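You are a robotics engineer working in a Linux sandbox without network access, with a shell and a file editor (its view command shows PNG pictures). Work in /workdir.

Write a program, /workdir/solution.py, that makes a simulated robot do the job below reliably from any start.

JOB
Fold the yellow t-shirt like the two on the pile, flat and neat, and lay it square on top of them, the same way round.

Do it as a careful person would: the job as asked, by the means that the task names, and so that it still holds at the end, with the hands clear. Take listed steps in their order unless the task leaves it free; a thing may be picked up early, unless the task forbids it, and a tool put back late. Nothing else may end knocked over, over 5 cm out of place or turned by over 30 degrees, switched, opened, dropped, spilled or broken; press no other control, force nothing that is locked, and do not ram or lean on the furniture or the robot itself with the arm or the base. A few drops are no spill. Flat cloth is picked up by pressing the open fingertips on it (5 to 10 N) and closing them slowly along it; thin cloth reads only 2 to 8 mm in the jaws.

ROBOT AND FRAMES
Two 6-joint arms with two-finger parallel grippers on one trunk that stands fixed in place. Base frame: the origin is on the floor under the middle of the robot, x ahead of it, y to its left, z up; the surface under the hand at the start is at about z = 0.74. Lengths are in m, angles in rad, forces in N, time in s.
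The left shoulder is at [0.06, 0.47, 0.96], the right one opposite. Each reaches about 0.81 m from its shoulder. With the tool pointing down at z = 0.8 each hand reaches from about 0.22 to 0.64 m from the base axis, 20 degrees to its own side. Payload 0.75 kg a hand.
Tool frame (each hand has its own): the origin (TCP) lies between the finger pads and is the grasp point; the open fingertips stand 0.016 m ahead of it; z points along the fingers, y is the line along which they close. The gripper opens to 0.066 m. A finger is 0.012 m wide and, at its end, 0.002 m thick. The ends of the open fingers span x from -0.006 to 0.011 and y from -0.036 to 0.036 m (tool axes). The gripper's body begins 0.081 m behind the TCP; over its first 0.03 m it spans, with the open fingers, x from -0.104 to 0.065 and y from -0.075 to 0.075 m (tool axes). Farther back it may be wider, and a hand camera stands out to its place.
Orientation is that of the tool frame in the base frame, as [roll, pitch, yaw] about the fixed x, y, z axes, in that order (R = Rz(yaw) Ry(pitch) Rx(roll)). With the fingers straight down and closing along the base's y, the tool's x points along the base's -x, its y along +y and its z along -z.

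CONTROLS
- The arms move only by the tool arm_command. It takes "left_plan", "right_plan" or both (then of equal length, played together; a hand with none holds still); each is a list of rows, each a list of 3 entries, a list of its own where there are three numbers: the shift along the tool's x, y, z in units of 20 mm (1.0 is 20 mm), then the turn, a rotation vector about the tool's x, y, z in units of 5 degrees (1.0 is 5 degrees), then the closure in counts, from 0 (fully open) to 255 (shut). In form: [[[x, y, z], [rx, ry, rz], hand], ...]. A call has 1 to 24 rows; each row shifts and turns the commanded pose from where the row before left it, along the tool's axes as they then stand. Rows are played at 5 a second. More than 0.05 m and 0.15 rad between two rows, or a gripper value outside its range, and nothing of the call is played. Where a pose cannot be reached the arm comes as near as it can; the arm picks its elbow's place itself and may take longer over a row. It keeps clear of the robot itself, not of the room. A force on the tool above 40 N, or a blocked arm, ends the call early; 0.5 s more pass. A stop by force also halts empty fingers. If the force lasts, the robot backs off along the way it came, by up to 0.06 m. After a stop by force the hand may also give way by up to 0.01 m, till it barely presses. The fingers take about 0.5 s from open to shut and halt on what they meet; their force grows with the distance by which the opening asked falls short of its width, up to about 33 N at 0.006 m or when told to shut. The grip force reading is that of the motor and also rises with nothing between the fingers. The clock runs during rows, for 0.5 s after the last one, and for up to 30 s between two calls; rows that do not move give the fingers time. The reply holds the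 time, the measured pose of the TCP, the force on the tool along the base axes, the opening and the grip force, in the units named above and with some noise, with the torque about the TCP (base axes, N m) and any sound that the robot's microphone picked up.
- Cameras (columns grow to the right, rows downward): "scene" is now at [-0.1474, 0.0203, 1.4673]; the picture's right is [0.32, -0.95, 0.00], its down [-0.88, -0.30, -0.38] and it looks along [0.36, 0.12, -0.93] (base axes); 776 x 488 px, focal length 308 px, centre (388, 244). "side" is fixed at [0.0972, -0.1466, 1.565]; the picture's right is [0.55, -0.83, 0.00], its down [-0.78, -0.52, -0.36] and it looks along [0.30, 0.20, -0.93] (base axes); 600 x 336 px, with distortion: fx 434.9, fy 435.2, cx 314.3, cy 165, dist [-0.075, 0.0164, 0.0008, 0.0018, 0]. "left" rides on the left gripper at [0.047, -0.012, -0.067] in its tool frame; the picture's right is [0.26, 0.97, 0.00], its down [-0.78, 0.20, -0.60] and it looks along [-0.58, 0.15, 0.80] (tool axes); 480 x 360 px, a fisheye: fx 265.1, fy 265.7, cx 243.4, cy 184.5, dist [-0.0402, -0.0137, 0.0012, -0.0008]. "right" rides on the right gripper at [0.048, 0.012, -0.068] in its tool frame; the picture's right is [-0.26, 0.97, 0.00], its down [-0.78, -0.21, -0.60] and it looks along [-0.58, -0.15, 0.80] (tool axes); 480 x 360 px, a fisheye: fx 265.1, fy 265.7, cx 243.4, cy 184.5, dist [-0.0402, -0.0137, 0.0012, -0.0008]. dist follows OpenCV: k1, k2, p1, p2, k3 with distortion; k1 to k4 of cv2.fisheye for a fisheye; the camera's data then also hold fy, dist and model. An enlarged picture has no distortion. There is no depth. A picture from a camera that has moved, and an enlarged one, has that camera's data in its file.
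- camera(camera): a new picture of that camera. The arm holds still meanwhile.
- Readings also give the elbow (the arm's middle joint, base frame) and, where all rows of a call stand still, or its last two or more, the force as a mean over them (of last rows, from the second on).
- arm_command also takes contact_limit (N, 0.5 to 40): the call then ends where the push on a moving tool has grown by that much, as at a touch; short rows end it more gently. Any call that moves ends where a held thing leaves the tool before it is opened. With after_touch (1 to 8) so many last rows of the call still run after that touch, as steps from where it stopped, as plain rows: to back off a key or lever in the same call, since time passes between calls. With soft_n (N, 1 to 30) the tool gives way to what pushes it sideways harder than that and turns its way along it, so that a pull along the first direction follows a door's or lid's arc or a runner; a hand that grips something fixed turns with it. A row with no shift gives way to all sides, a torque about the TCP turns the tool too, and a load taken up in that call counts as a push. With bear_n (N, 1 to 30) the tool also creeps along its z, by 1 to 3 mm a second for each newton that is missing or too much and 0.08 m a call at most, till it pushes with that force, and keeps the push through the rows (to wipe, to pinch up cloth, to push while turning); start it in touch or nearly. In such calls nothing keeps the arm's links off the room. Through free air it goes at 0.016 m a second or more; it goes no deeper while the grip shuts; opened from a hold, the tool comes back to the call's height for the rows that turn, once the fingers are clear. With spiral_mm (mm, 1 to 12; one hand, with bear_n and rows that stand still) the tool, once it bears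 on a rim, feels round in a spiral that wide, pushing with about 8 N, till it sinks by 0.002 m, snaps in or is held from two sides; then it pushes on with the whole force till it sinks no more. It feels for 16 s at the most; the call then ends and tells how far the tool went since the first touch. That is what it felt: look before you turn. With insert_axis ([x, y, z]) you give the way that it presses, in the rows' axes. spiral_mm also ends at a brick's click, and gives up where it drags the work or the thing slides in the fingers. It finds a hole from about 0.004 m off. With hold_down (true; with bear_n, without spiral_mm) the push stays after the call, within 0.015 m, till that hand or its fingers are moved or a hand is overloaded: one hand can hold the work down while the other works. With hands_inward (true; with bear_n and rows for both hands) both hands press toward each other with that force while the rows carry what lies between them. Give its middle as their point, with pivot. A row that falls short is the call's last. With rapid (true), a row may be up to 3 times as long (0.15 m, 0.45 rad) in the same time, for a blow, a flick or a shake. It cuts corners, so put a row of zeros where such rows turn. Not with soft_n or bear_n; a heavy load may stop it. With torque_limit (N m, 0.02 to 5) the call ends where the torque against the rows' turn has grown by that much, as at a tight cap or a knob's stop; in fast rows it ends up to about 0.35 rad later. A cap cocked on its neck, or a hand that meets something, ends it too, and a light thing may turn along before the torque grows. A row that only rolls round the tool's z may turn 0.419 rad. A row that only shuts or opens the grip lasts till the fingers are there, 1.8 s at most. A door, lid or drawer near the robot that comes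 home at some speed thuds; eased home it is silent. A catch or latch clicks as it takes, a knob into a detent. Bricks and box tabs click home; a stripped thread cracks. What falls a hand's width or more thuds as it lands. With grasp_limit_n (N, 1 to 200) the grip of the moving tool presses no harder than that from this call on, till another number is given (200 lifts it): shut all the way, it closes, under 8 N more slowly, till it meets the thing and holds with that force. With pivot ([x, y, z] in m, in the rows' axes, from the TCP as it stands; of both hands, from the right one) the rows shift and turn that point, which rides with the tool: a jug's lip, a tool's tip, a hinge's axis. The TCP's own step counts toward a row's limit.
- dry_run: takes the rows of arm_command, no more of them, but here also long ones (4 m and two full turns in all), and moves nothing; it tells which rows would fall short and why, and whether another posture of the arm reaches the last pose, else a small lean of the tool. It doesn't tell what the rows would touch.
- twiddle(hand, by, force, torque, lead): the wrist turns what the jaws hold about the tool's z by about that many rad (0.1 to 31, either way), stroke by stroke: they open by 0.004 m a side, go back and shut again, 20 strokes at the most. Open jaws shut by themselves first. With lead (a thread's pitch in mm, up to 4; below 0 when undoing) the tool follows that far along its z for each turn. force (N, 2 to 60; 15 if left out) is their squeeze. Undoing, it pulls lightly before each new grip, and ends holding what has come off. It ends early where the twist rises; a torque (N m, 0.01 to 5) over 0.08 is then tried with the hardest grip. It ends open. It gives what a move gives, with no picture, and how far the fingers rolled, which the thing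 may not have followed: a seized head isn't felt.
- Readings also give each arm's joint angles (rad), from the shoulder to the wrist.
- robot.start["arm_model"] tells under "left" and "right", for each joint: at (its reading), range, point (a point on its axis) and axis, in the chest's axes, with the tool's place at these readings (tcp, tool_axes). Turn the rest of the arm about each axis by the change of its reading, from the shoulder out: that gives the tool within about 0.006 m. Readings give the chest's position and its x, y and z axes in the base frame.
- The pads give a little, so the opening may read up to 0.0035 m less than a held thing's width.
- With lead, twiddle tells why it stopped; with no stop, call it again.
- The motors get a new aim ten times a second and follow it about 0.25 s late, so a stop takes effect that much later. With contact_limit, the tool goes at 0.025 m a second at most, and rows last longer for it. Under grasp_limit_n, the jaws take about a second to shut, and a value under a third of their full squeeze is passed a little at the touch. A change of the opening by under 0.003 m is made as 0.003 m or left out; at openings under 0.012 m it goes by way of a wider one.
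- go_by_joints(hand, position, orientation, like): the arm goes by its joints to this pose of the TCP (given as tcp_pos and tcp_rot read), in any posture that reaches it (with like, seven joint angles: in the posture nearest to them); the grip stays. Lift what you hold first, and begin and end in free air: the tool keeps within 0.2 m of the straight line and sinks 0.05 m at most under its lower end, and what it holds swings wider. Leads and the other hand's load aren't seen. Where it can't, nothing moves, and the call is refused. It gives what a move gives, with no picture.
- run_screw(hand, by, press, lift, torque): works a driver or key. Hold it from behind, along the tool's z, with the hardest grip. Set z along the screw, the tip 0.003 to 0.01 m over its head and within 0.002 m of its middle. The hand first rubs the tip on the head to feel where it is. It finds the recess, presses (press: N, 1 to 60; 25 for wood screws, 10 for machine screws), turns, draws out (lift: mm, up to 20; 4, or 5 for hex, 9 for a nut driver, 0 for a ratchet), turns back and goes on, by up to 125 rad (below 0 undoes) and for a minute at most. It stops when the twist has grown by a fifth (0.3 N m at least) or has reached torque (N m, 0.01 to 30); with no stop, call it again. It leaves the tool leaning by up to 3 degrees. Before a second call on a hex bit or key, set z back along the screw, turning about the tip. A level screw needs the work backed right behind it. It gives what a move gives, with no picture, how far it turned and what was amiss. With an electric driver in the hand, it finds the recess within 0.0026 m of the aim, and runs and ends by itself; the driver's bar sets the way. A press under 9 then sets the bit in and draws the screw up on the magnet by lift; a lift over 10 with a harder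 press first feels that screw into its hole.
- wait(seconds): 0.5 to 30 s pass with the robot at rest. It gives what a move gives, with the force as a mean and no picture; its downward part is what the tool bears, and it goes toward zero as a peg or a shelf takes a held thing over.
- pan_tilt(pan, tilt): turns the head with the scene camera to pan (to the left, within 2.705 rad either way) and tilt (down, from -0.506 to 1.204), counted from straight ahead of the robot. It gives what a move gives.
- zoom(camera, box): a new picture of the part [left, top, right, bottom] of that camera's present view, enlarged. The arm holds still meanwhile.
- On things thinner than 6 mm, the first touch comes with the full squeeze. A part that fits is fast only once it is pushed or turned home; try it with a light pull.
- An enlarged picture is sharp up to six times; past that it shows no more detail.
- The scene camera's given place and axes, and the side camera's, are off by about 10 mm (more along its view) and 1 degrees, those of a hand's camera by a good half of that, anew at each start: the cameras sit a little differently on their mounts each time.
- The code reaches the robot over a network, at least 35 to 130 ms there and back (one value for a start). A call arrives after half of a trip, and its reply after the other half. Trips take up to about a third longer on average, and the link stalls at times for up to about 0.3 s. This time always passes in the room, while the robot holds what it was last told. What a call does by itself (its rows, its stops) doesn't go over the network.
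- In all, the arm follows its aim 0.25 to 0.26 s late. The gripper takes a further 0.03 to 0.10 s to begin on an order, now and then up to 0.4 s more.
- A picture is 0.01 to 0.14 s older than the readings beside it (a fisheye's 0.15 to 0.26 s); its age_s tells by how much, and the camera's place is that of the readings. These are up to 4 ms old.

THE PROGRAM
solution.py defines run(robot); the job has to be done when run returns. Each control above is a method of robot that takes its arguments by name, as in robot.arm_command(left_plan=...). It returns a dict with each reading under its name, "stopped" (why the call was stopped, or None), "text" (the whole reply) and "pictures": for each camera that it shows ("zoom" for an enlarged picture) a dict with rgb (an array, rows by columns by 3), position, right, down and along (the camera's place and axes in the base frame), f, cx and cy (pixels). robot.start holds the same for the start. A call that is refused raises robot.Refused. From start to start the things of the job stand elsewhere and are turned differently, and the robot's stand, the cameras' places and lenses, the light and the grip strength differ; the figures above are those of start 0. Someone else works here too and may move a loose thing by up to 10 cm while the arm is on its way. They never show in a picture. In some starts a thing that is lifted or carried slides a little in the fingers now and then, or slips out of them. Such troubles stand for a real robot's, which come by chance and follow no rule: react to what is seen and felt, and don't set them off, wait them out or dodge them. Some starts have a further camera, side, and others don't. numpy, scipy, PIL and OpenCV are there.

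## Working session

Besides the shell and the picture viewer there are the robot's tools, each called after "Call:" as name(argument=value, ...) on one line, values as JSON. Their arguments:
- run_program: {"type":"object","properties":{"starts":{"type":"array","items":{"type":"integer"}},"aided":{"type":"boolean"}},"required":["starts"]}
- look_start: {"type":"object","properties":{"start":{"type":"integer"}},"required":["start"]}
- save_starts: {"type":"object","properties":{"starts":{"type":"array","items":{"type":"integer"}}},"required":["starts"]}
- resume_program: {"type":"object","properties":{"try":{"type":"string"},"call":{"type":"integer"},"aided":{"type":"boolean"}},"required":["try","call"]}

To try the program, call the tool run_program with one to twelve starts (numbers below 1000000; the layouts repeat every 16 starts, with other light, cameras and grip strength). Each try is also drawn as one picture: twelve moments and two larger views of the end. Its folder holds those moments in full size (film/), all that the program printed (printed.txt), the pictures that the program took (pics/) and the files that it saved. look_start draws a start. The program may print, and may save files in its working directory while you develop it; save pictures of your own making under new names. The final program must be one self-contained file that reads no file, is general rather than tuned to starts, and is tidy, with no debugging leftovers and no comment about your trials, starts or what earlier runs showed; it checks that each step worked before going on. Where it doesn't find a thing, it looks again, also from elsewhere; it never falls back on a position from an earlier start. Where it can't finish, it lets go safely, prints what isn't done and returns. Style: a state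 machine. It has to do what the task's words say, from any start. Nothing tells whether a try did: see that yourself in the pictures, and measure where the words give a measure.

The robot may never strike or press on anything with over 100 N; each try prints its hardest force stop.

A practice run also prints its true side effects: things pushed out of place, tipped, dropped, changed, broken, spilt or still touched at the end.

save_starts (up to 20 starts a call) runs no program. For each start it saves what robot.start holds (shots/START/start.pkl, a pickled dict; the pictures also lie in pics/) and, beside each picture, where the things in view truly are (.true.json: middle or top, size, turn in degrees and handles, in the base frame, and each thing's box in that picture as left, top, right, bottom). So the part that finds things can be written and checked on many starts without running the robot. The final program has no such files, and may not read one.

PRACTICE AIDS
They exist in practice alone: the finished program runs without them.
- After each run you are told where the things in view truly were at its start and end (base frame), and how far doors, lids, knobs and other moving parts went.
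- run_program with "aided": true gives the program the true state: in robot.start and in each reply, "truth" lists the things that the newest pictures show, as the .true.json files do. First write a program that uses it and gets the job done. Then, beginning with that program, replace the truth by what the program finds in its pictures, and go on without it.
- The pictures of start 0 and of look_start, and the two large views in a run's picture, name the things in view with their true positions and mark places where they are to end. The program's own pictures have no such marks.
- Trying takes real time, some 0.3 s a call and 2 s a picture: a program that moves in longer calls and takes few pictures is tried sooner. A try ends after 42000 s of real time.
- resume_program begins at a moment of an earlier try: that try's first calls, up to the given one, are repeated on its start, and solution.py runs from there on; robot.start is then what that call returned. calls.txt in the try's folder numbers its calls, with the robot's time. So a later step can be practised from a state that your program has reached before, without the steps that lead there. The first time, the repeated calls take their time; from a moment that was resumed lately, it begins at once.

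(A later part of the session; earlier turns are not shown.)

View /workdir/tmp/a.jpg

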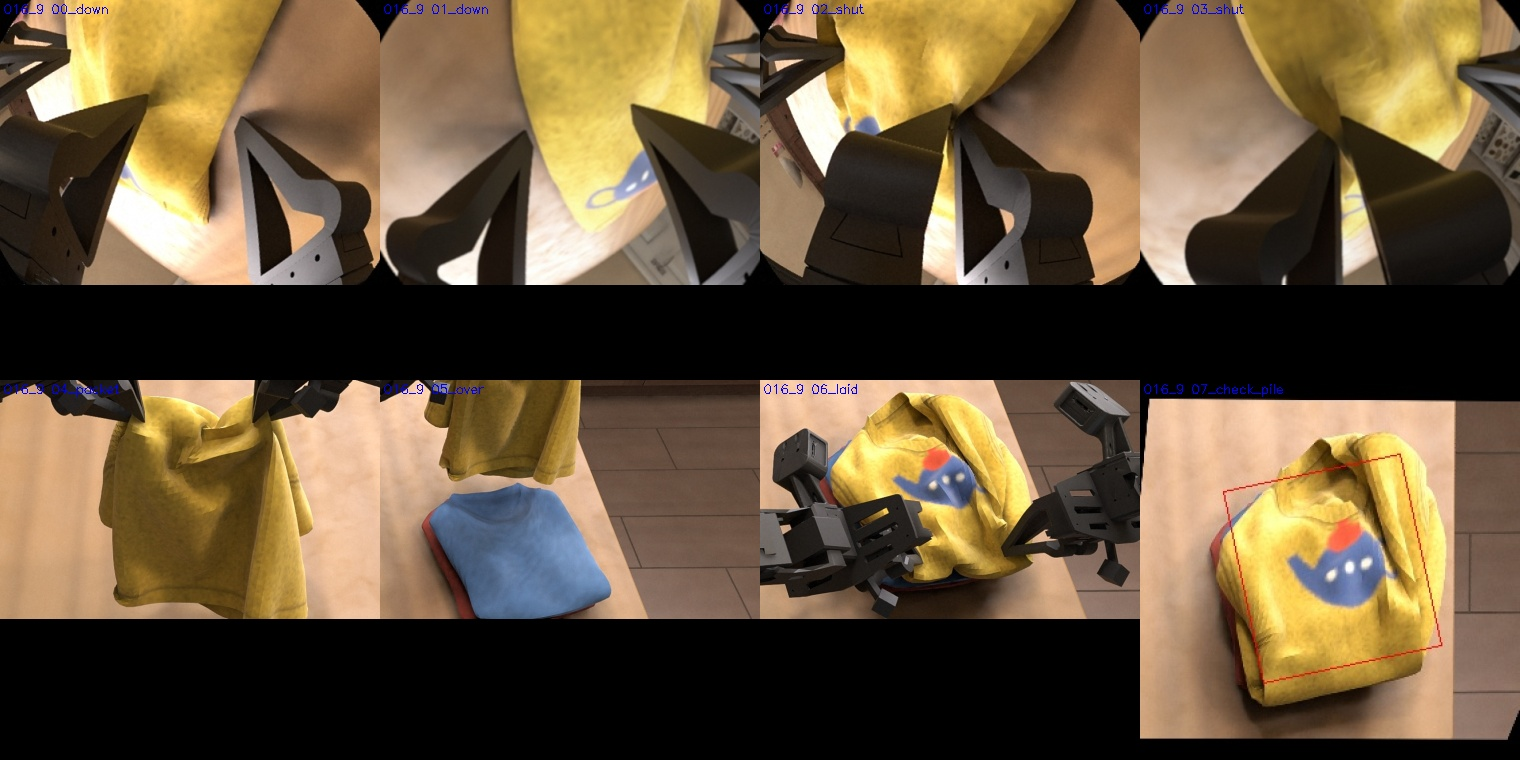

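```bash
cd /workdir; wc -l dev/src/* dev/*.py; ls runs | tail -20
```

```text
   252 dev/src/a_base.py
    97 dev/src/b_camera.py
   110 dev/src/c_scene.py
   151 dev/src/d_shirt.py
   148 dev/src/e_plan.py
   364 dev/src/f_machine.py
    69 dev/src/z_debug.py
    12 dev/build.py
     9 dev/film.py
   214 dev/lib0.py
    63 dev/mock.py
    16 dev/off.py
    14 dev/pick.py
  1208 dev/sol.py
     4 dev/stack.py
    24 dev/x_cal.py
     4 dev/x_e.py
     3 dev/x_par.py
    13 dev/x_run.py
  2775 total
011_start13
011_start20
011_start3
011_start5
011_start9
012_start11
012_start13
012_start20
012_start3
012_start5
012_start9
013_start11
013_start13
013_start20
013_start3
013_start6
013_start9
014_start9
015_start9
016_start9
```

```bash
cd /workdir; cat dev/src/a_base.py dev/src/b_camera.py
```

```text
"""Spread a crumpled t-shirt, fold it like the shirts on the pile and lay it on top of them.

The shirt is opened by hanging it from two far ends, then hung by its shoulders and laid face
down. Both sleeves are folded in, which takes the sides along, and the collar end is folded over
the hem end. One hand then carries the packet by its fold to the pile. Each step starts from a
new picture, and each result is measured before the next step begins.
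"""
import itertools
from collections import namedtuple

import cv2
import numpy as np
from scipy import ndimage
from scipy.optimize import least_squares
from scipy.spatial import cKDTree
from scipy.spatial.transform import Rotation

HANDS = ("left", "right")
UP = np.array([0.0, 0.0, 1.0])
TABLE_Z = 0.74
HEAD_TILT = 0.85
PILE_HEIGHT, PACKET_HEIGHT = 0.04, 0.02

# The robot.
SHOULDER = {"left": np.array([0.06, 0.47, 0.96]), "right": np.array([0.06, -0.47, 0.96])}
UPPER_ARM, FOREARM = 0.3058, 0.300
LOWEST_UPPER_ARM = np.radians(9.7)
FINGERTIP = np.array([0.002, 0.0, 0.016])       # from the TCP, tool axes
WRIST = np.array([-0.002, 0.0, -0.2157])        # from the fingertip, tool axes
FULL_OPENING = 0.066
DECK_X, DECK_Z = 0.175, 0.84                    # front edge and top of the robot's own deck
STEEPEST_PITCH = 0.8
# Outer points of a hand, from the fingertip in tool axes.
HAND_HULL = np.array([[x, y * side, z] for side in (-1, 1) for x, y, z in (
    (0.018, 0.030, -0.040), (-0.018, 0.030, -0.040), (0.030, 0.045, -0.070), (-0.030, 0.045, -0.070),
    (0.035, 0.075, -0.097), (-0.035, 0.075, -0.097), (0.063, 0.020, -0.076), (0.040, 0.075, -0.130),
    (-0.080, 0.025, -0.100), (-0.125, 0.025, -0.105), (-0.125, 0.025, -0.150), (-0.045, 0.040, -0.216),
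    (0.045, 0.040, -0.216))])


class StepFailed(Exception):
    """A step did not work; the state machine lets go and looks again."""


# ---------------------------------------------------------------- geometry

def unit(v):
    v = np.asarray(v, float)
    return v / np.linalg.norm(v)


def heading(angle):
    return np.array([np.cos(angle), np.sin(angle)])


def angle_of(v):
    return np.arctan2(v[1], v[0])


def left_of(v):
    return np.array([-v[1], v[0]])


def wrap(angle, period=2 * np.pi):
    return (angle + period / 2) % period - period / 2


def at(xy, height):
    """The point that lies so high over a place on the table."""
    return np.array([xy[0], xy[1], TABLE_Z + height])


def depth_in(polygon, points):
    """How far points lie inside a convex polygon (below zero: outside)."""
    edges = np.roll(polygon, -1, axis=0) - polygon
    normals = np.stack([-edges[:, 1], edges[:, 0]], 1) / np.linalg.norm(edges, axis=1)[:, None]
    if (polygon.mean(0) - polygon[0]) @ normals[0] < 0:
        normals = -normals
    return (np.asarray(points)[..., :2] @ normals.T - (polygon * normals).sum(1)).min(-1)


class Frame:
    """Axes on the table: v runs from a garment's collar toward its hem, u across it."""

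    def __init__(self, origin, along):
        self.origin = np.asarray(origin, float)
        self.v = unit(along)
        self.u = left_of(self.v)

    def world(self, uv):
        return self.origin + np.asarray(uv, float) @ np.array([self.u, self.v])

    def local(self, xy):
        return (np.asarray(xy)[..., :2] - self.origin) @ np.array([self.u, self.v]).T


# ---------------------------------------------------------------- reach

def tool_rotation(yaw, pitch=0.0):
    """Fingers down, closing across the heading yaw, and pitched to point along that heading."""
    return Rotation.from_euler("ZY", [yaw, np.pi - pitch])


def azimuth(hand, point):
    return angle_of(np.asarray(point)[:2] - SHOULDER[hand][:2])


def wrist_range(height):
    """How far from the shoulder's axis the wrist gets at a height over the shoulder."""
    straight = np.sqrt(np.maximum((UPPER_ARM + FOREARM - 0.005) ** 2 - height ** 2, 0))
    drop = np.maximum(UPPER_ARM * np.sin(LOWEST_UPPER_ARM) - height, 0)
    bent = UPPER_ARM * np.cos(LOWEST_UPPER_ARM) + np.sqrt(np.maximum(FOREARM ** 2 - drop ** 2, 0))
    return np.minimum(straight, bent)


def reach_margin(hand, tip, rot):
    wrist = tip + rot.apply(WRIST) - SHOULDER[hand]
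    return wrist_range(wrist[..., 2]) - np.hypot(wrist[..., 0], wrist[..., 1])


def longest_tilt(height):
    """The tool's tilt that reaches farthest with the hand still clear of the table."""
    return np.interp(height, [0.0, 0.02, 0.06, 0.25], [STEEPEST_PITCH, 0.9, 1.1, 1.5])


def best_margin(hand, xy, height):
    """The reach to spare at places over the table when the tool tilts as far as it may."""
    tilt = longest_tilt(height)
    wrist_height = TABLE_Z + height - WRIST[2] * np.cos(tilt) - SHOULDER[hand][2]
    limit = wrist_range(wrist_height) - WRIST[2] * np.sin(tilt)
    return limit - np.linalg.norm(np.asarray(xy) - SHOULDER[hand][:2], axis=-1)


def leaned(hand, tip, rot):
    """The orientation nearest to rot in which the hand reaches tip."""
    if reach_margin(hand, tip, rot) >= 0:
        return rot
    tilt = longest_tilt(tip[2] - TABLE_Z)
    goal = np.r_[heading(azimuth(hand, tip)) * np.sin(tilt), -np.cos(tilt)]
    fingers = rot.apply(UP)
    turn = unit(np.cross(fingers, goal) + 1e-9) * np.arccos(np.clip(fingers @ goal, -1, 1))
    options = Rotation.from_rotvec(np.linspace(0, 1, 41)[:, None] * turn) * rot
    reached = np.flatnonzero(reach_margin(hand, tip, options) >= 0)
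    if not len(reached):
        raise StepFailed(f"the {hand} hand cannot reach {np.round(tip, 3)}")
    return options[int(reached[0])]


def hand_points(tip, rot):
    return tip + rot.apply(HAND_HULL)


def depth_in_deck(points):
    return np.minimum(DECK_X + 0.008 - points[..., 0], DECK_Z + 0.008 - points[..., 2]).max(-1)


def off_deck(tip, rot):
    """The orientation nearest to rot in which the hand leans clear of the robot's deck."""
    for lean in np.arange(0, 0.7, 0.03):
        option = Rotation.from_rotvec([0, lean, 0]) * rot
        if depth_in_deck(hand_points(tip, option)) < 0:
            return option
    raise StepFailed("a hand would touch the robot's deck")


def hands_gap(first, second):
    """The free distance between two hands, each given as (tip, rot), along the line between them."""
    a, b = hand_points(*first), hand_points(*second)
    line = unit((b.mean(0) - a.mean(0)) * [1, 1, 0])
    return (b @ line).min() - (a @ line).max()


# ---------------------------------------------------------------- arms

Waypoint = namedtuple("Waypoint", "tip rot opening", defaults=(None, None, None))


class Arms:
    """Moves both hands through fingertip waypoints and keeps track of what they were told."""

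    def __init__(self, robot):
        self.robot = robot
        self.reading = robot.start
        self.offset = {hand: np.zeros(3) for hand in HANDS}
        self.aim = {hand: self.measured(hand) for hand in HANDS}

    def shift_readings(self, offsets):
        """Takes into account that the fingertips truly lie beside where they are read."""
        for hand, offset in offsets.items():
            self.offset[hand] = self.offset[hand] + np.r_[offset, 0.0]
            self.aim[hand] = self.aim[hand]._replace(tip=self.aim[hand].tip + np.r_[offset, 0.0])

    def measured(self, hand):
        rot = Rotation.from_euler("xyz", self.reading[f"{hand}_tcp_rot"])
        tip = np.array(self.reading[f"{hand}_tcp_pos"]) + rot.apply(FINGERTIP) + self.offset[hand]
        return Waypoint(tip, rot, self.reading[f"{hand}_opening"])

    def lag(self, hand):
        return self.measured(hand).tip - self.aim[hand].tip

    def move(self, routes, speed=0.24):
        """Routes maps hands to equally many waypoints; what a waypoint leaves out is kept."""
        last = {hand: self.aim[hand] for hand in routes}
        steps = []
        for targets in zip(*routes.values()):
            goal = {hand: Waypoint(*(old if new is None else new for old, new in zip(last[hand], target)))
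                    for hand, target in zip(routes, targets)}
            steps += self._between(last, goal, speed * 0.2)
            last = goal
        last = {hand: self.aim[hand] for hand in routes}
        rows = []
        for step in steps:
            goal = {hand: w._replace(rot=leaned(hand, w.tip - self.offset[hand], off_deck(w.tip, w.rot)))
                    for hand, w in step.items()}
            rows += self._between(last, goal, 0.0485)
            last = goal
        for first in range(0, len(rows), 24):
            self._play(rows[first:first + 24])

    @staticmethod
    def _between(start, goal, longest):
        turns = {hand: (start[hand].rot.inv() * goal[hand].rot).as_rotvec() for hand in goal}
        count = 1
        for hand, turn in turns.items():
            way = np.linalg.norm(goal[hand].tip - start[hand].tip)
            angle = np.linalg.norm(turn)
            count = max(count, (way + 0.016 * angle) / 0.0495, way / longest - 1e-6, angle / 0.147)
        count = int(np.ceil(count))
        return [{hand: Waypoint(start[hand].tip + (goal[hand].tip - start[hand].tip) * share,
                                start[hand].rot * Rotation.from_rotvec(turn * share), goal[hand].opening)
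                 for hand, turn in turns.items()} for share in np.arange(1, count + 1) / count]

    def _play(self, rows):
        plans = {}
        for hand in rows[0]:
            plan, old = [], self.aim[hand]
            for new in (row[hand] for row in rows):
                shift = new.tip - new.rot.apply(FINGERTIP) - old.tip + old.rot.apply(FINGERTIP)
                closure = np.clip(255 * (1 - new.opening / FULL_OPENING), 0, 255)
                plan.append([(old.rot.inv().apply(shift) / 0.02).tolist(),
                             ((old.rot.inv() * new.rot).as_rotvec() / np.radians(5)).tolist(), int(closure)])
                old = new
            plans[f"{hand}_plan"] = plan
        self.reading = self.robot.arm_command(**plans)
        self.aim.update(rows[-1])
        log_move(self, rows)  #D
        astray = any(np.linalg.norm(self.lag(hand)) > 0.05 for hand in rows[0])
        if self.reading["stopped"] or "short by" in self.reading["text"] or astray:
            log("   TEXT", [l for l in self.reading["text"].splitlines() if not l.startswith(("left_", "right_", "chest", "head"))])  #D
            for hand in rows[0]:
                self.aim[hand] = self.measured(hand)._replace(opening=self.aim[hand].opening)
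            raise StepFailed(self.reading["stopped"] or "a hand fell short of its way")
# ---------------------------------------------------------------- camera

class View:
    """A picture with its camera, whose place and axes carry the correction found for them."""

    def __init__(self, picture, correction=np.zeros(6)):
        self.picture = picture
        self.rgb = picture["rgb"]
        self.position = np.asarray(picture["position"]) + correction[:3]
        axes = np.array([picture["right"], picture["down"], picture["along"]], float)
        self.axes = Rotation.from_rotvec(correction[3:]).apply(axes)
        self.focal = picture["f"]
        self.centre = np.array([picture["cx"], picture["cy"]])

    def pixel(self, points):
        seen = (np.asarray(points) - self.position) @ self.axes.T
        return self.centre + self.focal * seen[..., :2] / seen[..., 2:]

    def pixels_per_metre(self, point):
        return self.focal / ((point - self.position) @ self.axes[2])

    def ray(self, pixels):
        return self.axes[2] + (np.asarray(pixels) - self.centre) / self.focal @ self.axes[:2]

    def place(self, pixels, height):
        """Where pixels lie on the level that is so high over the table."""
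        ray = self.ray(pixels)
        return self.position[:2] + ray[..., :2] * (TABLE_Z + height - self.position[2]) / ray[..., 2:]

    def sample(self, points):
        """The colours at a grid of points; black where the picture does not reach."""
        pixels = self.pixel(points).astype(np.float32)
        return cv2.remap(self.rgb, pixels[..., 0], pixels[..., 1], cv2.INTER_LINEAR)


class Plan:
    """A picture redrawn as seen from straight above, on one level over the table."""

    def __init__(self, view, centre, half, cell, height=0.005):
        self.view, self.centre, self.cell = view, np.asarray(centre, float), cell
        self.count = int(half / cell)
        steps = (self.count - np.arange(2 * self.count)) * cell
        self.xy = np.stack(np.meshgrid(centre[0] + steps, centre[1] + steps, indexing="ij"), -1)
        self.rgb = view.sample(np.dstack([self.xy, np.full(self.xy.shape[:2], TABLE_Z + height)]))

    def world(self, pixels):
        return self.centre + (self.count - np.asarray(pixels)[..., ::-1]) * self.cell

    def pixel(self, xy):
        return (self.count - (np.asarray(xy)[..., :2] - self.centre) / self.cell)[..., ::-1]

    def read(self, image, xy):
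        column, row = np.moveaxis(self.pixel(xy), -1, 0)
        return ndimage.map_coordinates(image, [row, column], order=1, mode="nearest")

    def fill(self, polygon):
        mask = np.zeros(self.xy.shape[:2], np.uint8)
        return cv2.fillPoly(mask, [np.round(self.pixel(polygon)).astype(np.int32)], 1) > 0


def find_fingertip(view, hand):
    """The pixel of the shut fingers' point, a dark wedge near where the hand is read; or None."""
    cell, reach, radius = 0.0005, 160, 50
    expected = view.pixel(hand.tip)
    ahead = unit(expected - view.pixel(hand.tip - 0.03 * hand.rot.apply(UP)))
    axes = np.array([ahead, left_of(ahead)]) * cell * view.pixels_per_metre(hand.tip)
    grid = np.stack(np.meshgrid(*[np.arange(-reach, reach + 1)] * 2), -1)
    pixels = (expected + grid @ axes).astype(np.float32)
    patch = cv2.remap(view.rgb, pixels[..., 0], pixels[..., 1], cv2.INTER_LINEAR, borderMode=cv2.BORDER_REPLICATE)
    high, low = patch.max(2).astype(float), patch.min(2)
    dark = ((high < 0.55 * np.median(high[:, reach:])) & (high - low < 0.3 * high + 10)).astype(np.uint8)
    dark = cv2.morphologyEx(dark, cv2.MORPH_OPEN, np.ones((3, 3), np.uint8))
    dark = cv2.morphologyEx(dark, cv2.MORPH_CLOSE, np.ones((21, 21), np.uint8)).astype(np.float32)
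    x, y = np.meshgrid(*[np.arange(-radius, radius + 1)] * 2)
    distance, bearing = np.hypot(x, y), np.degrees(np.abs(np.arctan2(y, x)))
    inside, around = (distance <= radius) & (bearing > 160), (distance <= radius) & (bearing < 135)
    weights = (inside / inside.sum() - 3 * around / around.sum()) / (0.5 + distance / radius)
    fit = cv2.filter2D(dark, -1, (weights / weights[inside].sum()).astype(np.float32))[radius:-radius, radius:-radius]
    if fit.max() < 0.75:
        return None
    best = grid[radius:-radius, radius:-radius].reshape(-1, 2)[fit.argmax()]
    point = grid[(np.linalg.norm(grid - best, axis=-1) < radius) & (dark > 0)]
    return expected + (point[point[:, 0] >= point[:, 0].max() - 3].mean(0) - [1, 0]) @ axes


def solve_camera(sightings):
    """The camera's correction and each hand's own offset, from (hand, tip, picture, pixel)."""
    def misfit(x):
        errors = []
        for hand, tip, picture, pixel in sightings:
            view = View(picture, x[:6])
            offset = x[6:8] if hand == "left" else x[8:]
            errors += list((view.pixel(tip + np.r_[offset, 0]) - pixel) / view.pixels_per_metre(tip) / 0.002)
        return np.r_[errors, x[:3] / 0.012, x[3:6] / 0.02, x[6:] / 0.004]

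    fit = least_squares(misfit, np.zeros(10), x_scale=0.01)
    return fit.x[:6], {"left": fit.x[6:8], "right": fit.x[8:]}, np.abs(fit.fun[:-10]).max(initial=0) * 0.002
```

```bash
cd /workdir; cat dev/src/c_scene.py dev/src/d_shirt.py dev/src/e_plan.py
```

```text
# ---------------------------------------------------------------- what lies on the table

def colour_logs(rgb, blur=0.8):
    return np.log(cv2.GaussianBlur(rgb.astype(np.float32), (0, 0), blur) + 8).transpose(2, 0, 1)


def disc(radius):
    return cv2.getStructuringElement(cv2.MORPH_ELLIPSE, (2 * int(radius) + 1,) * 2)


def largest_contour(mask):
    contours = cv2.findContours(mask.astype(np.uint8), cv2.RETR_EXTERNAL, cv2.CHAIN_APPROX_NONE)[0]
    return max(contours, key=cv2.contourArea)[:, 0] if contours else np.zeros((0, 2), np.int32)


def area_of(outline):
    return cv2.contourArea(outline.astype(np.float32)) if len(outline) > 2 else 0.0


def find_table(plan):
    """The table top as a convex polygon: the largest bright region without an edge in it."""
    _, green, blue = colour_logs(plan.rgb)
    shade = green + blue
    smooth = np.hypot(cv2.Sobel(shade, -1, 1, 0), cv2.Sobel(shade, -1, 0, 1)) < 0.7
    smooth &= (blue_mask(plan) == 0) & (green > np.percentile(green, 85) - 0.7)
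    smooth = cv2.morphologyEx(smooth.astype(np.uint8), cv2.MORPH_OPEN, disc(3))
    labels, count = ndimage.label(smooth & (plan.xy[..., 0] > DECK_X))
    if not count:
        return None
    light = ndimage.sum(np.exp(2 * green), labels, np.arange(1, count + 1))
    top = (labels == light.argmax() + 1) & (green > np.median(green[labels == light.argmax() + 1]) - 0.45)
    top = cv2.dilate(cv2.morphologyEx(top.astype(np.uint8), cv2.MORPH_OPEN, disc(3)), disc(2))
    hull = cv2.approxPolyDP(cv2.convexHull(largest_contour(top)), 1.0, True)[:, 0]
    table = plan.world(hull)
    return table if area_of(table) > 0.2 else None


def yellow_mask(plan):
    """What is yellower than the table around it, which itself turns yellowish in strong light."""
    red, green, blue = colour_logs(plan.rgb)
    yellow = 2 * green - red - blue
    small = cv2.resize(yellow, None, fx=plan.cell / 0.008, fy=plan.cell / 0.008, interpolation=cv2.INTER_AREA)
    bare = (small < 0.33) & (small > -0.02)
    for _ in range(3):
        weight = cv2.GaussianBlur(bare.astype(np.float32), (0, 0), 5)
        level = cv2.GaussianBlur(small * bare, (0, 0), 5) / (weight + 1e-3)
        bare &= small < level + 0.1
    excess = yellow - cv2.resize(level, yellow.shape[::-1])
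    margin = np.where(plan.rgb[..., 1] > 248, 0.17, 0.27)
    return cv2.morphologyEx((excess > margin).astype(np.uint8), cv2.MORPH_OPEN, disc(1))


def blue_mask(plan):
    red, _, blue = colour_logs(plan.rgb)
    return cv2.morphologyEx((blue - red > 0.12).astype(np.uint8), cv2.MORPH_OPEN, disc(1))


def resampled(outline, step=0.003):
    """A closed outline with evenly spaced points, running counter-clockwise."""
    if cv2.contourArea(outline.astype(np.float32), oriented=True) < 0:
        outline = outline[::-1]
    closed = ndimage.gaussian_filter1d(outline, 1.0, axis=0, mode="wrap")
    closed = np.vstack([closed, closed[:1]])
    run = np.r_[0, np.cumsum(np.linalg.norm(np.diff(closed, axis=0), axis=1))]
    marks = np.arange(0, run[-1], step)
    return np.stack([np.interp(marks, run, column) for column in closed.T], 1)


def outward_normals(outline, span=3):
    tangent = np.roll(outline, -span, axis=0) - np.roll(outline, span, axis=0)
    return np.stack([tangent[:, 1], -tangent[:, 0]], 1) / (np.linalg.norm(tangent, axis=1)[:, None] + 1e-9)


def true_outline(plan, outline, thickness):
    """A thick thing's outline without what its rounded edge hides behind it in a slanted view."""
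    normals = outward_normals(outline, 5)
    slant = ((outline - plan.view.position[:2]) * normals).sum(1) / (plan.view.position[2] - TABLE_Z)
    return outline - normals * (thickness / 2 * (np.hypot(1, slant) - 1))[:, None]


class Box:
    """The rectangle that a folded garment fills; its frame lies in the middle."""

    def __init__(self, outline, along):
        turns = angle_of(along) + np.radians(np.arange(-45, 45, 0.5))
        normals = outward_normals(outline, 6)
        bearings = np.arctan2(normals[:, 1], normals[:, 0])
        votes = np.exp(-(wrap(bearings - turns[:, None], np.pi / 2) / 0.15) ** 2).sum(1)
        frame = Frame(outline.mean(0), heading(turns[votes.argmax()]))
        low, high = np.percentile(frame.local(outline), [6, 94], axis=0)
        self.frame = Frame(frame.world((low + high) / 2), frame.v)
        self.size = high - low
        self.outline = outline

    def corners(self, margin=0.0):
        return self.frame.world(np.array([[-1, -1], [1, -1], [1, 1], [-1, 1]]) * (self.size / 2 + margin))


def find_pile(view, centre, half, cell):
    """The top shirt of the pile; its collar is at the end where the shoulders cut the corners."""
    plan = Plan(view, centre, half, cell, PILE_HEIGHT - PACKET_HEIGHT / 2)
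    outline = plan.world(largest_contour(blue_mask(plan)))
    if not 0.022 < area_of(outline) < 0.055:
        return None
    outline = true_outline(plan, resampled(outline), PACKET_HEIGHT)
    box = Box(outline, [1, 0])
    gaps = cKDTree(outline).query(box.corners())[0]
    corners = box.frame.local(box.corners())
    end = (gaps + np.roll(gaps, -1)).argmax()
    return Box(outline, box.frame.origin - box.frame.world((corners[end] + corners[(end + 1) % 4]) / 2))
# ---------------------------------------------------------------- the shirt

# Its pattern, in a Frame whose origin lies between the collar's tips.
HALF_WIDTH, LENGTH, ARMPIT = 0.145, 0.385, 0.16
COLLAR_TIP = 0.047
SHOULDER_END = np.array([0.115, 0.04])
SLEEVE_END = np.array([0.2, 0.13])
UPPER_HALF = np.array([[0.0, 0.004], [COLLAR_TIP, -0.002], [0.06, 0.011], [0.14, 0.048], [0.22, 0.097], [0.182, 0.166]])
SLEEVE_AXIS = 0.5
CREASE = 0.092
HEM_GRIP = 0.127
SIDES = (1, -1)

Match = namedtuple("Match", "frame score")


def pattern_of(halves):
    """Points along the outline with their outward normals, from each side's lines of corners.

    The lines are given as for the side with positive u, and run from the collar toward the hem.
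    """
    points, normals = [], []
    for side, lines in halves.items():
        for line in lines:
            for start, end in zip(line, line[1:]):
                way = np.subtract(end, start)
                count = max(round(np.linalg.norm(way) / 0.008), 1)
                points += [(start + way * (i + 0.5) / count) * [side, 1] for i in range(count)]
                normals += [-left_of(unit(way)) * [side, 1]] * count
    return np.array(points), np.array(normals)


HEM_PATTERN = pattern_of({side: [[(HALF_WIDTH, LENGTH - 0.12), (HALF_WIDTH, LENGTH), (0.0, LENGTH)]] for side in SIDES})
UPPER_PATTERN = pattern_of({side: [UPPER_HALF] for side in SIDES})


def find_print(plan, outline):
    """The blue of the print on the shirt's chest: blue patches that lie within the yellow outline's hull."""
    hull = plan.fill(cv2.convexHull(outline.astype(np.float32))[:, 0])
    inner = cv2.erode(hull.astype(np.uint8), disc(0.006 / plan.cell))
    labels, count = ndimage.label(blue_mask(plan))
    shares = ndimage.mean(inner, labels, np.arange(1, count + 1)) if count else []
    return np.isin(labels, np.flatnonzero(np.asarray(shares) > 0.5) + 1).astype(np.uint8)


class Shirt:
    """The yellow shirt as one picture shows it."""

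    def __init__(self, plan):
        self.plan = plan
        yellow = yellow_mask(plan)
        outline = plan.world(largest_contour(yellow))
        if area_of(outline) < 0.005:
            raise StepFailed("the yellow shirt is not in view")
        motif = find_print(plan, outline)
        self.shows_print = motif.sum() * plan.cell ** 2 > 1e-4
        near = cv2.dilate(motif, disc(0.02 / plan.cell))
        outline = plan.world(largest_contour(
            yellow | near & cv2.morphologyEx(yellow | motif, cv2.MORPH_CLOSE, disc(0.02 / plan.cell))))
        self.area = area_of(outline)
        self.mask = plan.fill(outline)
        self.outline = resampled(outline)
        self.centre = plan.xy[self.mask].mean(0)
        self.distance = plan.cell * (ndimage.distance_transform_edt(~self.mask)
                                     - ndimage.distance_transform_edt(self.mask))

    def _fit(self, pattern, poses, slack):
        """For each pose of a pattern, the share of its points that lie on an edge facing their way."""
        v = np.stack([np.cos(poses[:, 2]), np.sin(poses[:, 2])], -1)[:, None]
        u = v[..., ::-1] * [-1, 1]
        points = poses[:, None, :2] + pattern[0][:, :1] * u + pattern[0][:, 1:] * v
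        normals = pattern[1][:, :1] * u + pattern[1][:, 1:] * v
        outer, inner = (self.plan.read(self.distance, points + normals * step) for step in (0.003, -0.003))
        misfit = np.hypot((outer + inner) / 2, 2 * np.minimum(outer - inner - 0.003, 0))
        return np.exp(-(misfit / slack) ** 2).mean(1)

    def match(self, pattern):
        """The frame in which a pattern fits the outline best."""
        middle = pattern[0].mean(0)
        pattern = (pattern[0] - middle, pattern[1])
        normals = outward_normals(self.outline, 8)[::2]
        poses = []
        for point, normal in zip(pattern[0][::3], pattern[1][::3]):
            angles = np.arctan2(normals[:, 1], normals[:, 0]) - angle_of(normal[::-1])
            v = heading(angles).T
            poses.append(np.column_stack([self.outline[::2] - point[0] * v[:, ::-1] * [-1, 1] - point[1] * v, angles]))
        poses = np.vstack(poses)
        steps = np.stack(np.meshgrid(*[np.arange(-2, 3)] * 3), -1).reshape(-1, 3)
        matches = []
        for pose in poses[np.argsort(-self._fit(pattern, poses, 0.012))[:12]]:
            for size in (0.004, 0.002, 0.0007):
                tried = pose + steps * [size, size, 8 * size]
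                shares = self._fit(pattern, tried, 0.008)
                pose = tried[shares.argmax()]
            frame = Frame(pose[:2], heading(pose[2]))
            matches.append(Match(Frame(frame.world(-middle), frame.v), shares.max()))
        return max(matches, key=lambda match: match.score)

    def collar(self, axis):
        """The frame between the collar's two tips, near the top of another frame's axis, and how far they stand out."""
        points = axis.local(self.outline)
        bulge = ((self.outline - (np.roll(self.outline, 6, 0) + np.roll(self.outline, -6, 0)) / 2)
                 * outward_normals(self.outline, 6)).sum(1)
        near = np.flatnonzero((points[:, 1] < points[np.abs(points[:, 0]) < 0.07, 1].min() + 0.03) & (np.abs(points[:, 0]) < 0.1))
        first, second = (a.ravel() for a in np.meshgrid(near, near))
        apart, middle = points[second] - points[first], (points[first] + points[second]) / 2
        fits = (np.abs(apart[:, 0] - 2 * COLLAR_TIP) < 0.017) & (np.abs(apart[:, 1]) < 0.022) & (np.abs(middle[:, 0]) < 0.04)
        scores = fits * np.sqrt(np.maximum(bulge[first], 0) * np.maximum(bulge[second], 0))
        return Match(Frame(axis.world(middle[scores.argmax()]), axis.v), scores.max())

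    def side_edge(self, frame, side, low, high):
        """How far out the outline lies on one side, at stations along the shirt."""
        u, v = frame.local(self.outline).T
        return np.array([np.max(side * u[np.abs(v - station) < 0.005], initial=-1.0)
                         for station in np.arange(low, high + 1e-6, 0.01)])

    def end_edge(self, frame, end, u):
        """Where the outline crosses the line u, at the collar's end (-1) or the hem's (1)."""
        across, v = frame.local(self.outline).T
        return end * np.max(end * v[np.abs(across - u) < 0.003], initial=-1.0)

    def far_ends(self):
        """The two points of a heap that lie farthest apart, each with the way in which it sticks out.

        On the side away from the camera the outline is that of raised cloth, which truly lies nearer.
        """
        camera = self.plan.view.position
        slant = (self.outline - camera[:2]) / (camera[2] - TABLE_Z)
        facing = (outward_normals(self.outline, 8) * slant).sum(1) / np.linalg.norm(slant, axis=1)
        points = self.outline - slant * (0.028 * np.maximum(facing, 0) ** 1.5)[:, None]
        gaps = np.linalg.norm(points[:, None] - points, axis=-1)
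        return [(points[i], self.way_out(self.outline[i])) for i in np.unravel_index(gaps.argmax(), gaps.shape)]

    def way_out(self, end):
        """The way in which the cloth sticks out at a point of its outline."""
        cloth = self.plan.xy[self.mask]
        return unit(end - cloth[np.linalg.norm(cloth - end, axis=1) < 0.04].mean(0))

    def sleeve_end(self, frame, side):
        """The middle of what lies farthest out along one sleeve."""
        points = frame.local(self.outline)
        extent = points @ [side * np.cos(SLEEVE_AXIS), np.sin(SLEEVE_AXIS)] - (points[:, 1] > ARMPIT + 0.05)
        extent -= 3 * np.maximum(HALF_WIDTH + 0.01 - side * points[:, 0], 0)
        near = np.linalg.norm(points - points[extent.argmax()], axis=1) < 0.07
        return frame.world(points[near & (extent > extent.max() - 0.008)].mean(0))

    def has_moved(self, plan):
        """Whether a newer picture, with the hands in it, shows yellow cloth where there was none."""
        lit = plan.rgb[..., 1] > 0.45 * np.median(self.plan.rgb[self.mask, 1])
        seen = plan.xy[(yellow_mask(plan) > 0) & lit]
        return (self.plan.read(self.distance, seen) > 0.008).sum() * plan.cell ** 2 > 0.0006
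# ---------------------------------------------------------------- planning

# The fingers come down width apart along across, with their middle lead beyond the point meet on
# which they shut. The hand may turn by slack from that; roll lowers the finger on the across side.
Grip = namedtuple("Grip", "meet across width lead slack roll")
Posture = namedtuple("Posture", "cost place rot")


def edge_grip(edge, out, depth=0.022, slack=0.9, roll=0.1):
    """One finger stays on the cloth while the other sweeps the edge up against it."""
    width = depth + 0.018
    return Grip(edge - out * depth, out, width, width / 2 * np.cos(roll), slack, roll)


def end_grip(end, out):
    """The fingers come down on both sides of something that sticks out."""
    return Grip(end - out * 0.016, left_of(out), 0.046, 0.006, 0.9, 0.0)


def postures_for(hand, grip, pile, level):
    """The postures in which a hand can make a grip, best first."""
    turn, flip, pitch = (a.ravel() for a in np.meshgrid(
        np.linspace(-grip.slack, grip.slack, 9), [-1, 1], np.arange(0.1, STEEPEST_PITCH + 0.01, 0.1)))
    across = angle_of(grip.across) + turn
    yaw = across + flip * np.pi / 2
    rot = Rotation.from_euler("ZYX", np.column_stack([yaw, np.pi - pitch, -flip * grip.roll]))
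    place = grip.meet + grip.lead * heading(across).T
    tip = np.column_stack([place, np.full(len(place), TABLE_Z + level + grip.width / 2 * np.sin(grip.roll))])
    margin = np.minimum(reach_margin(hand, tip, rot), reach_margin(hand, at(grip.meet, level), rot))
    fingers = [[0, side * grip.width / 2, z] for side in SIDES for z in (0, -0.02)]
    hull = tip[:, None] + np.vstack([HAND_HULL, fingers]) @ rot.as_matrix().transpose(0, 2, 1)
    in_pile = np.minimum(depth_in(pile.corners(0.012), hull), TABLE_Z + PILE_HEIGHT + 0.008 - hull[..., 2])
    away = np.abs(wrap(yaw - azimuth(hand, grip.meet)))
    cost = (turn / grip.slack) ** 2 + 2 * (pitch - 0.3) ** 2 + 0.3 * away + 40 * np.maximum(0.02 - margin, 0)
    if level < PILE_HEIGHT:
        cost += 150 * np.maximum(in_pile.max(1), 0)
    clear = (depth_in_deck(hull) < 0) & (hull[:, :len(HAND_HULL), 2].min(1) > TABLE_Z + level + 0.008)
    usable = np.flatnonzero((margin > 0.002) & clear & (away < 1.6))
    return [Posture(cost[i], place[i], rot[int(i)]) for i in usable[np.argsort(cost[usable])]]


def cost_of(postures):
    return sum(posture.cost for posture in postures)


def choose_postures(grips, pile, level=0.0):
    """The best postures for grips by one hand or by both; none where they cannot be made."""
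    options = [postures_for(hand, grip, pile, level) for hand, grip in grips.items()]
    for choice in sorted(itertools.product(*options), key=cost_of):
        if len(choice) == 1 or hands_gap(*[(at(p.place, level), p.rot) for p in choice]) > 0.012:
            return dict(zip(grips, choice))
    return {}


def sides_for(along):
    """For each hand, the side of a frame with this direction that lies toward it."""
    return dict(zip(HANDS, SIDES if along[0] > 0 else SIDES[::-1]))


class Spots:
    """Ways in which a frame could lie on the table, to be rated together."""

    def __init__(self, table, pile, origins, turns):
        self.table, self.pile, self.origin = table, pile, np.atleast_2d(origins)
        self.v = heading(np.atleast_1d(turns)).T
        self.sides = sides_for(self.v.mean(0))
        self.cost = 0.03 * np.abs(wrap(np.atleast_1d(turns), np.pi))

    @classmethod
    def everywhere(cls, table, pile, direction):
        turns = direction + np.radians(np.arange(-50, 51, 5))
        x, y, turn = (a.ravel() for a in np.meshgrid(np.arange(0.2, 0.75, 0.01), np.arange(-0.3, 0.4, 0.01), turns))
        return cls(table, pile, np.column_stack([x, y]), turn)

    def world(self, u, v):
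        return self.origin + u * self.v[:, ::-1] * [-1, 1] + v * self.v

    def want(self, margin, enough, weight=1.0):
        """A margin costs a little under enough, and much under zero."""
        self.cost += weight * (np.maximum(enough - margin, 0) + 10 * np.maximum(-margin, 0))

    def on_table(self, u, v, inside=0.0, weight=1.0):
        self.want(depth_in(self.table, self.world(u, v)) - inside, 0.02, weight)

    def off_pile(self, points):
        corners = self.pile.corners(0.015)
        self.want(-np.max([depth_in(corners, self.world(u, v)) for u, v in points], 0), 0.02, 2.0)

    def before_deck(self, u, v, room):
        self.want(self.world(u, v)[:, 0] - DECK_X - room, 0.02)

    def in_reach(self, hands, points, weight=1.0):
        """One of the hands is to reach all the points, each given as (u, v, height)."""
        margins = [[best_margin(hand, self.world(u, v), height) for u, v, height in points] for hand in hands]
        self.want(np.min(margins, 1).max(0) - 0.005, 0.04, weight)

    def best(self):
        index = self.cost.argmin()
        return Frame(self.origin[index], self.v[index])


def tucking_path(side):
    """The (u, height) of a held crease while the far side is laid down and the body laid over it."""
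    return [(side * u, height) for u, height in TUCK]


def strip_spot(table, pile, side, collar_hand, hem_hand):
    """Where the shirt is to lie with its sides tucked under, its collar away from the robot."""
    spots = Spots.everywhere(table, pile, np.pi)
    for edge in SIDES:
        spots.on_table(edge * (CREASE + 0.02), 0.0, 0.005)
        spots.on_table(edge * (CREASE + 0.02), LENGTH, 0.005)
        spots.off_pile([(edge * (CREASE + 0.03), v) for v in np.linspace(0.0, LENGTH, 8)])
        spots.before_deck(edge * CREASE, LENGTH, 0.07)
    for hand, v in ((collar_hand, 0.045), (hem_hand, LENGTH - 0.025)):
        spots.in_reach([hand], [(u, v, height) for u, height in tucking_path(side)])
    for hand, edge in spots.sides.items():
        spots.in_reach([hand], [(edge * 0.03, HALF_LENGTH, 0.0)])
        spots.off_pile([(edge * (CREASE + 0.06), HALF_LENGTH)])
    return spots.best(), spots.cost.min()


def hem_spot(table, pile, direction):
    """Where the shirt is to lie when it is laid down from its hem."""
    spots = Spots.everywhere(table, pile, direction)
    for hand, side in spots.sides.items():
        spots.on_table(side * SHOULDER_END[0], SHOULDER_END[1], 0.01)
        spots.on_table(side * HALF_WIDTH, LENGTH, 0.015)
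        spots.off_pile([(side * SLEEVE_END[0], SLEEVE_END[1])]
                       + [(side * u, v) for u in (0.05, HALF_WIDTH) for v in np.linspace(0.05, LENGTH, 7)])
        spots.before_deck(side * CREASE, 0.0, 0.06)
        spots.before_deck(side * HALF_WIDTH, LENGTH, 0.07)
        spots.in_reach([hand], [(side * HEM_GRIP, 0.0, 0.39), (side * HEM_GRIP, LENGTH - 0.025, 0.015)])
    return spots.best()


def opening_spot(table, pile, span):
    """Where two hands, span apart, are to end when they lay the shirt away from the robot."""
    spots = Spots.everywhere(table, pile, 0.0)
    spots.cost += 0.3 * np.abs(spots.origin[:, 0] - 0.53)
    for hand, side in spots.sides.items():
        spots.on_table(side * span / 2, 0.0, 0.01)
        spots.on_table(side * HALF_WIDTH, -0.24, 0.0, 0.3)
        spots.off_pile([(side * (span / 2 + 0.04), 0.0)]
                       + [(side * u, v) for u in (0.05, HALF_WIDTH) for v in np.linspace(-0.26, 0.03, 6)])
        spots.before_deck(side * HALF_WIDTH, -0.29, 0.02)
        spots.in_reach([hand], [(side * span / 2, 0.0, 0.02), (side * span / 2, -0.31, 0.3)])
    return spots.best()
```

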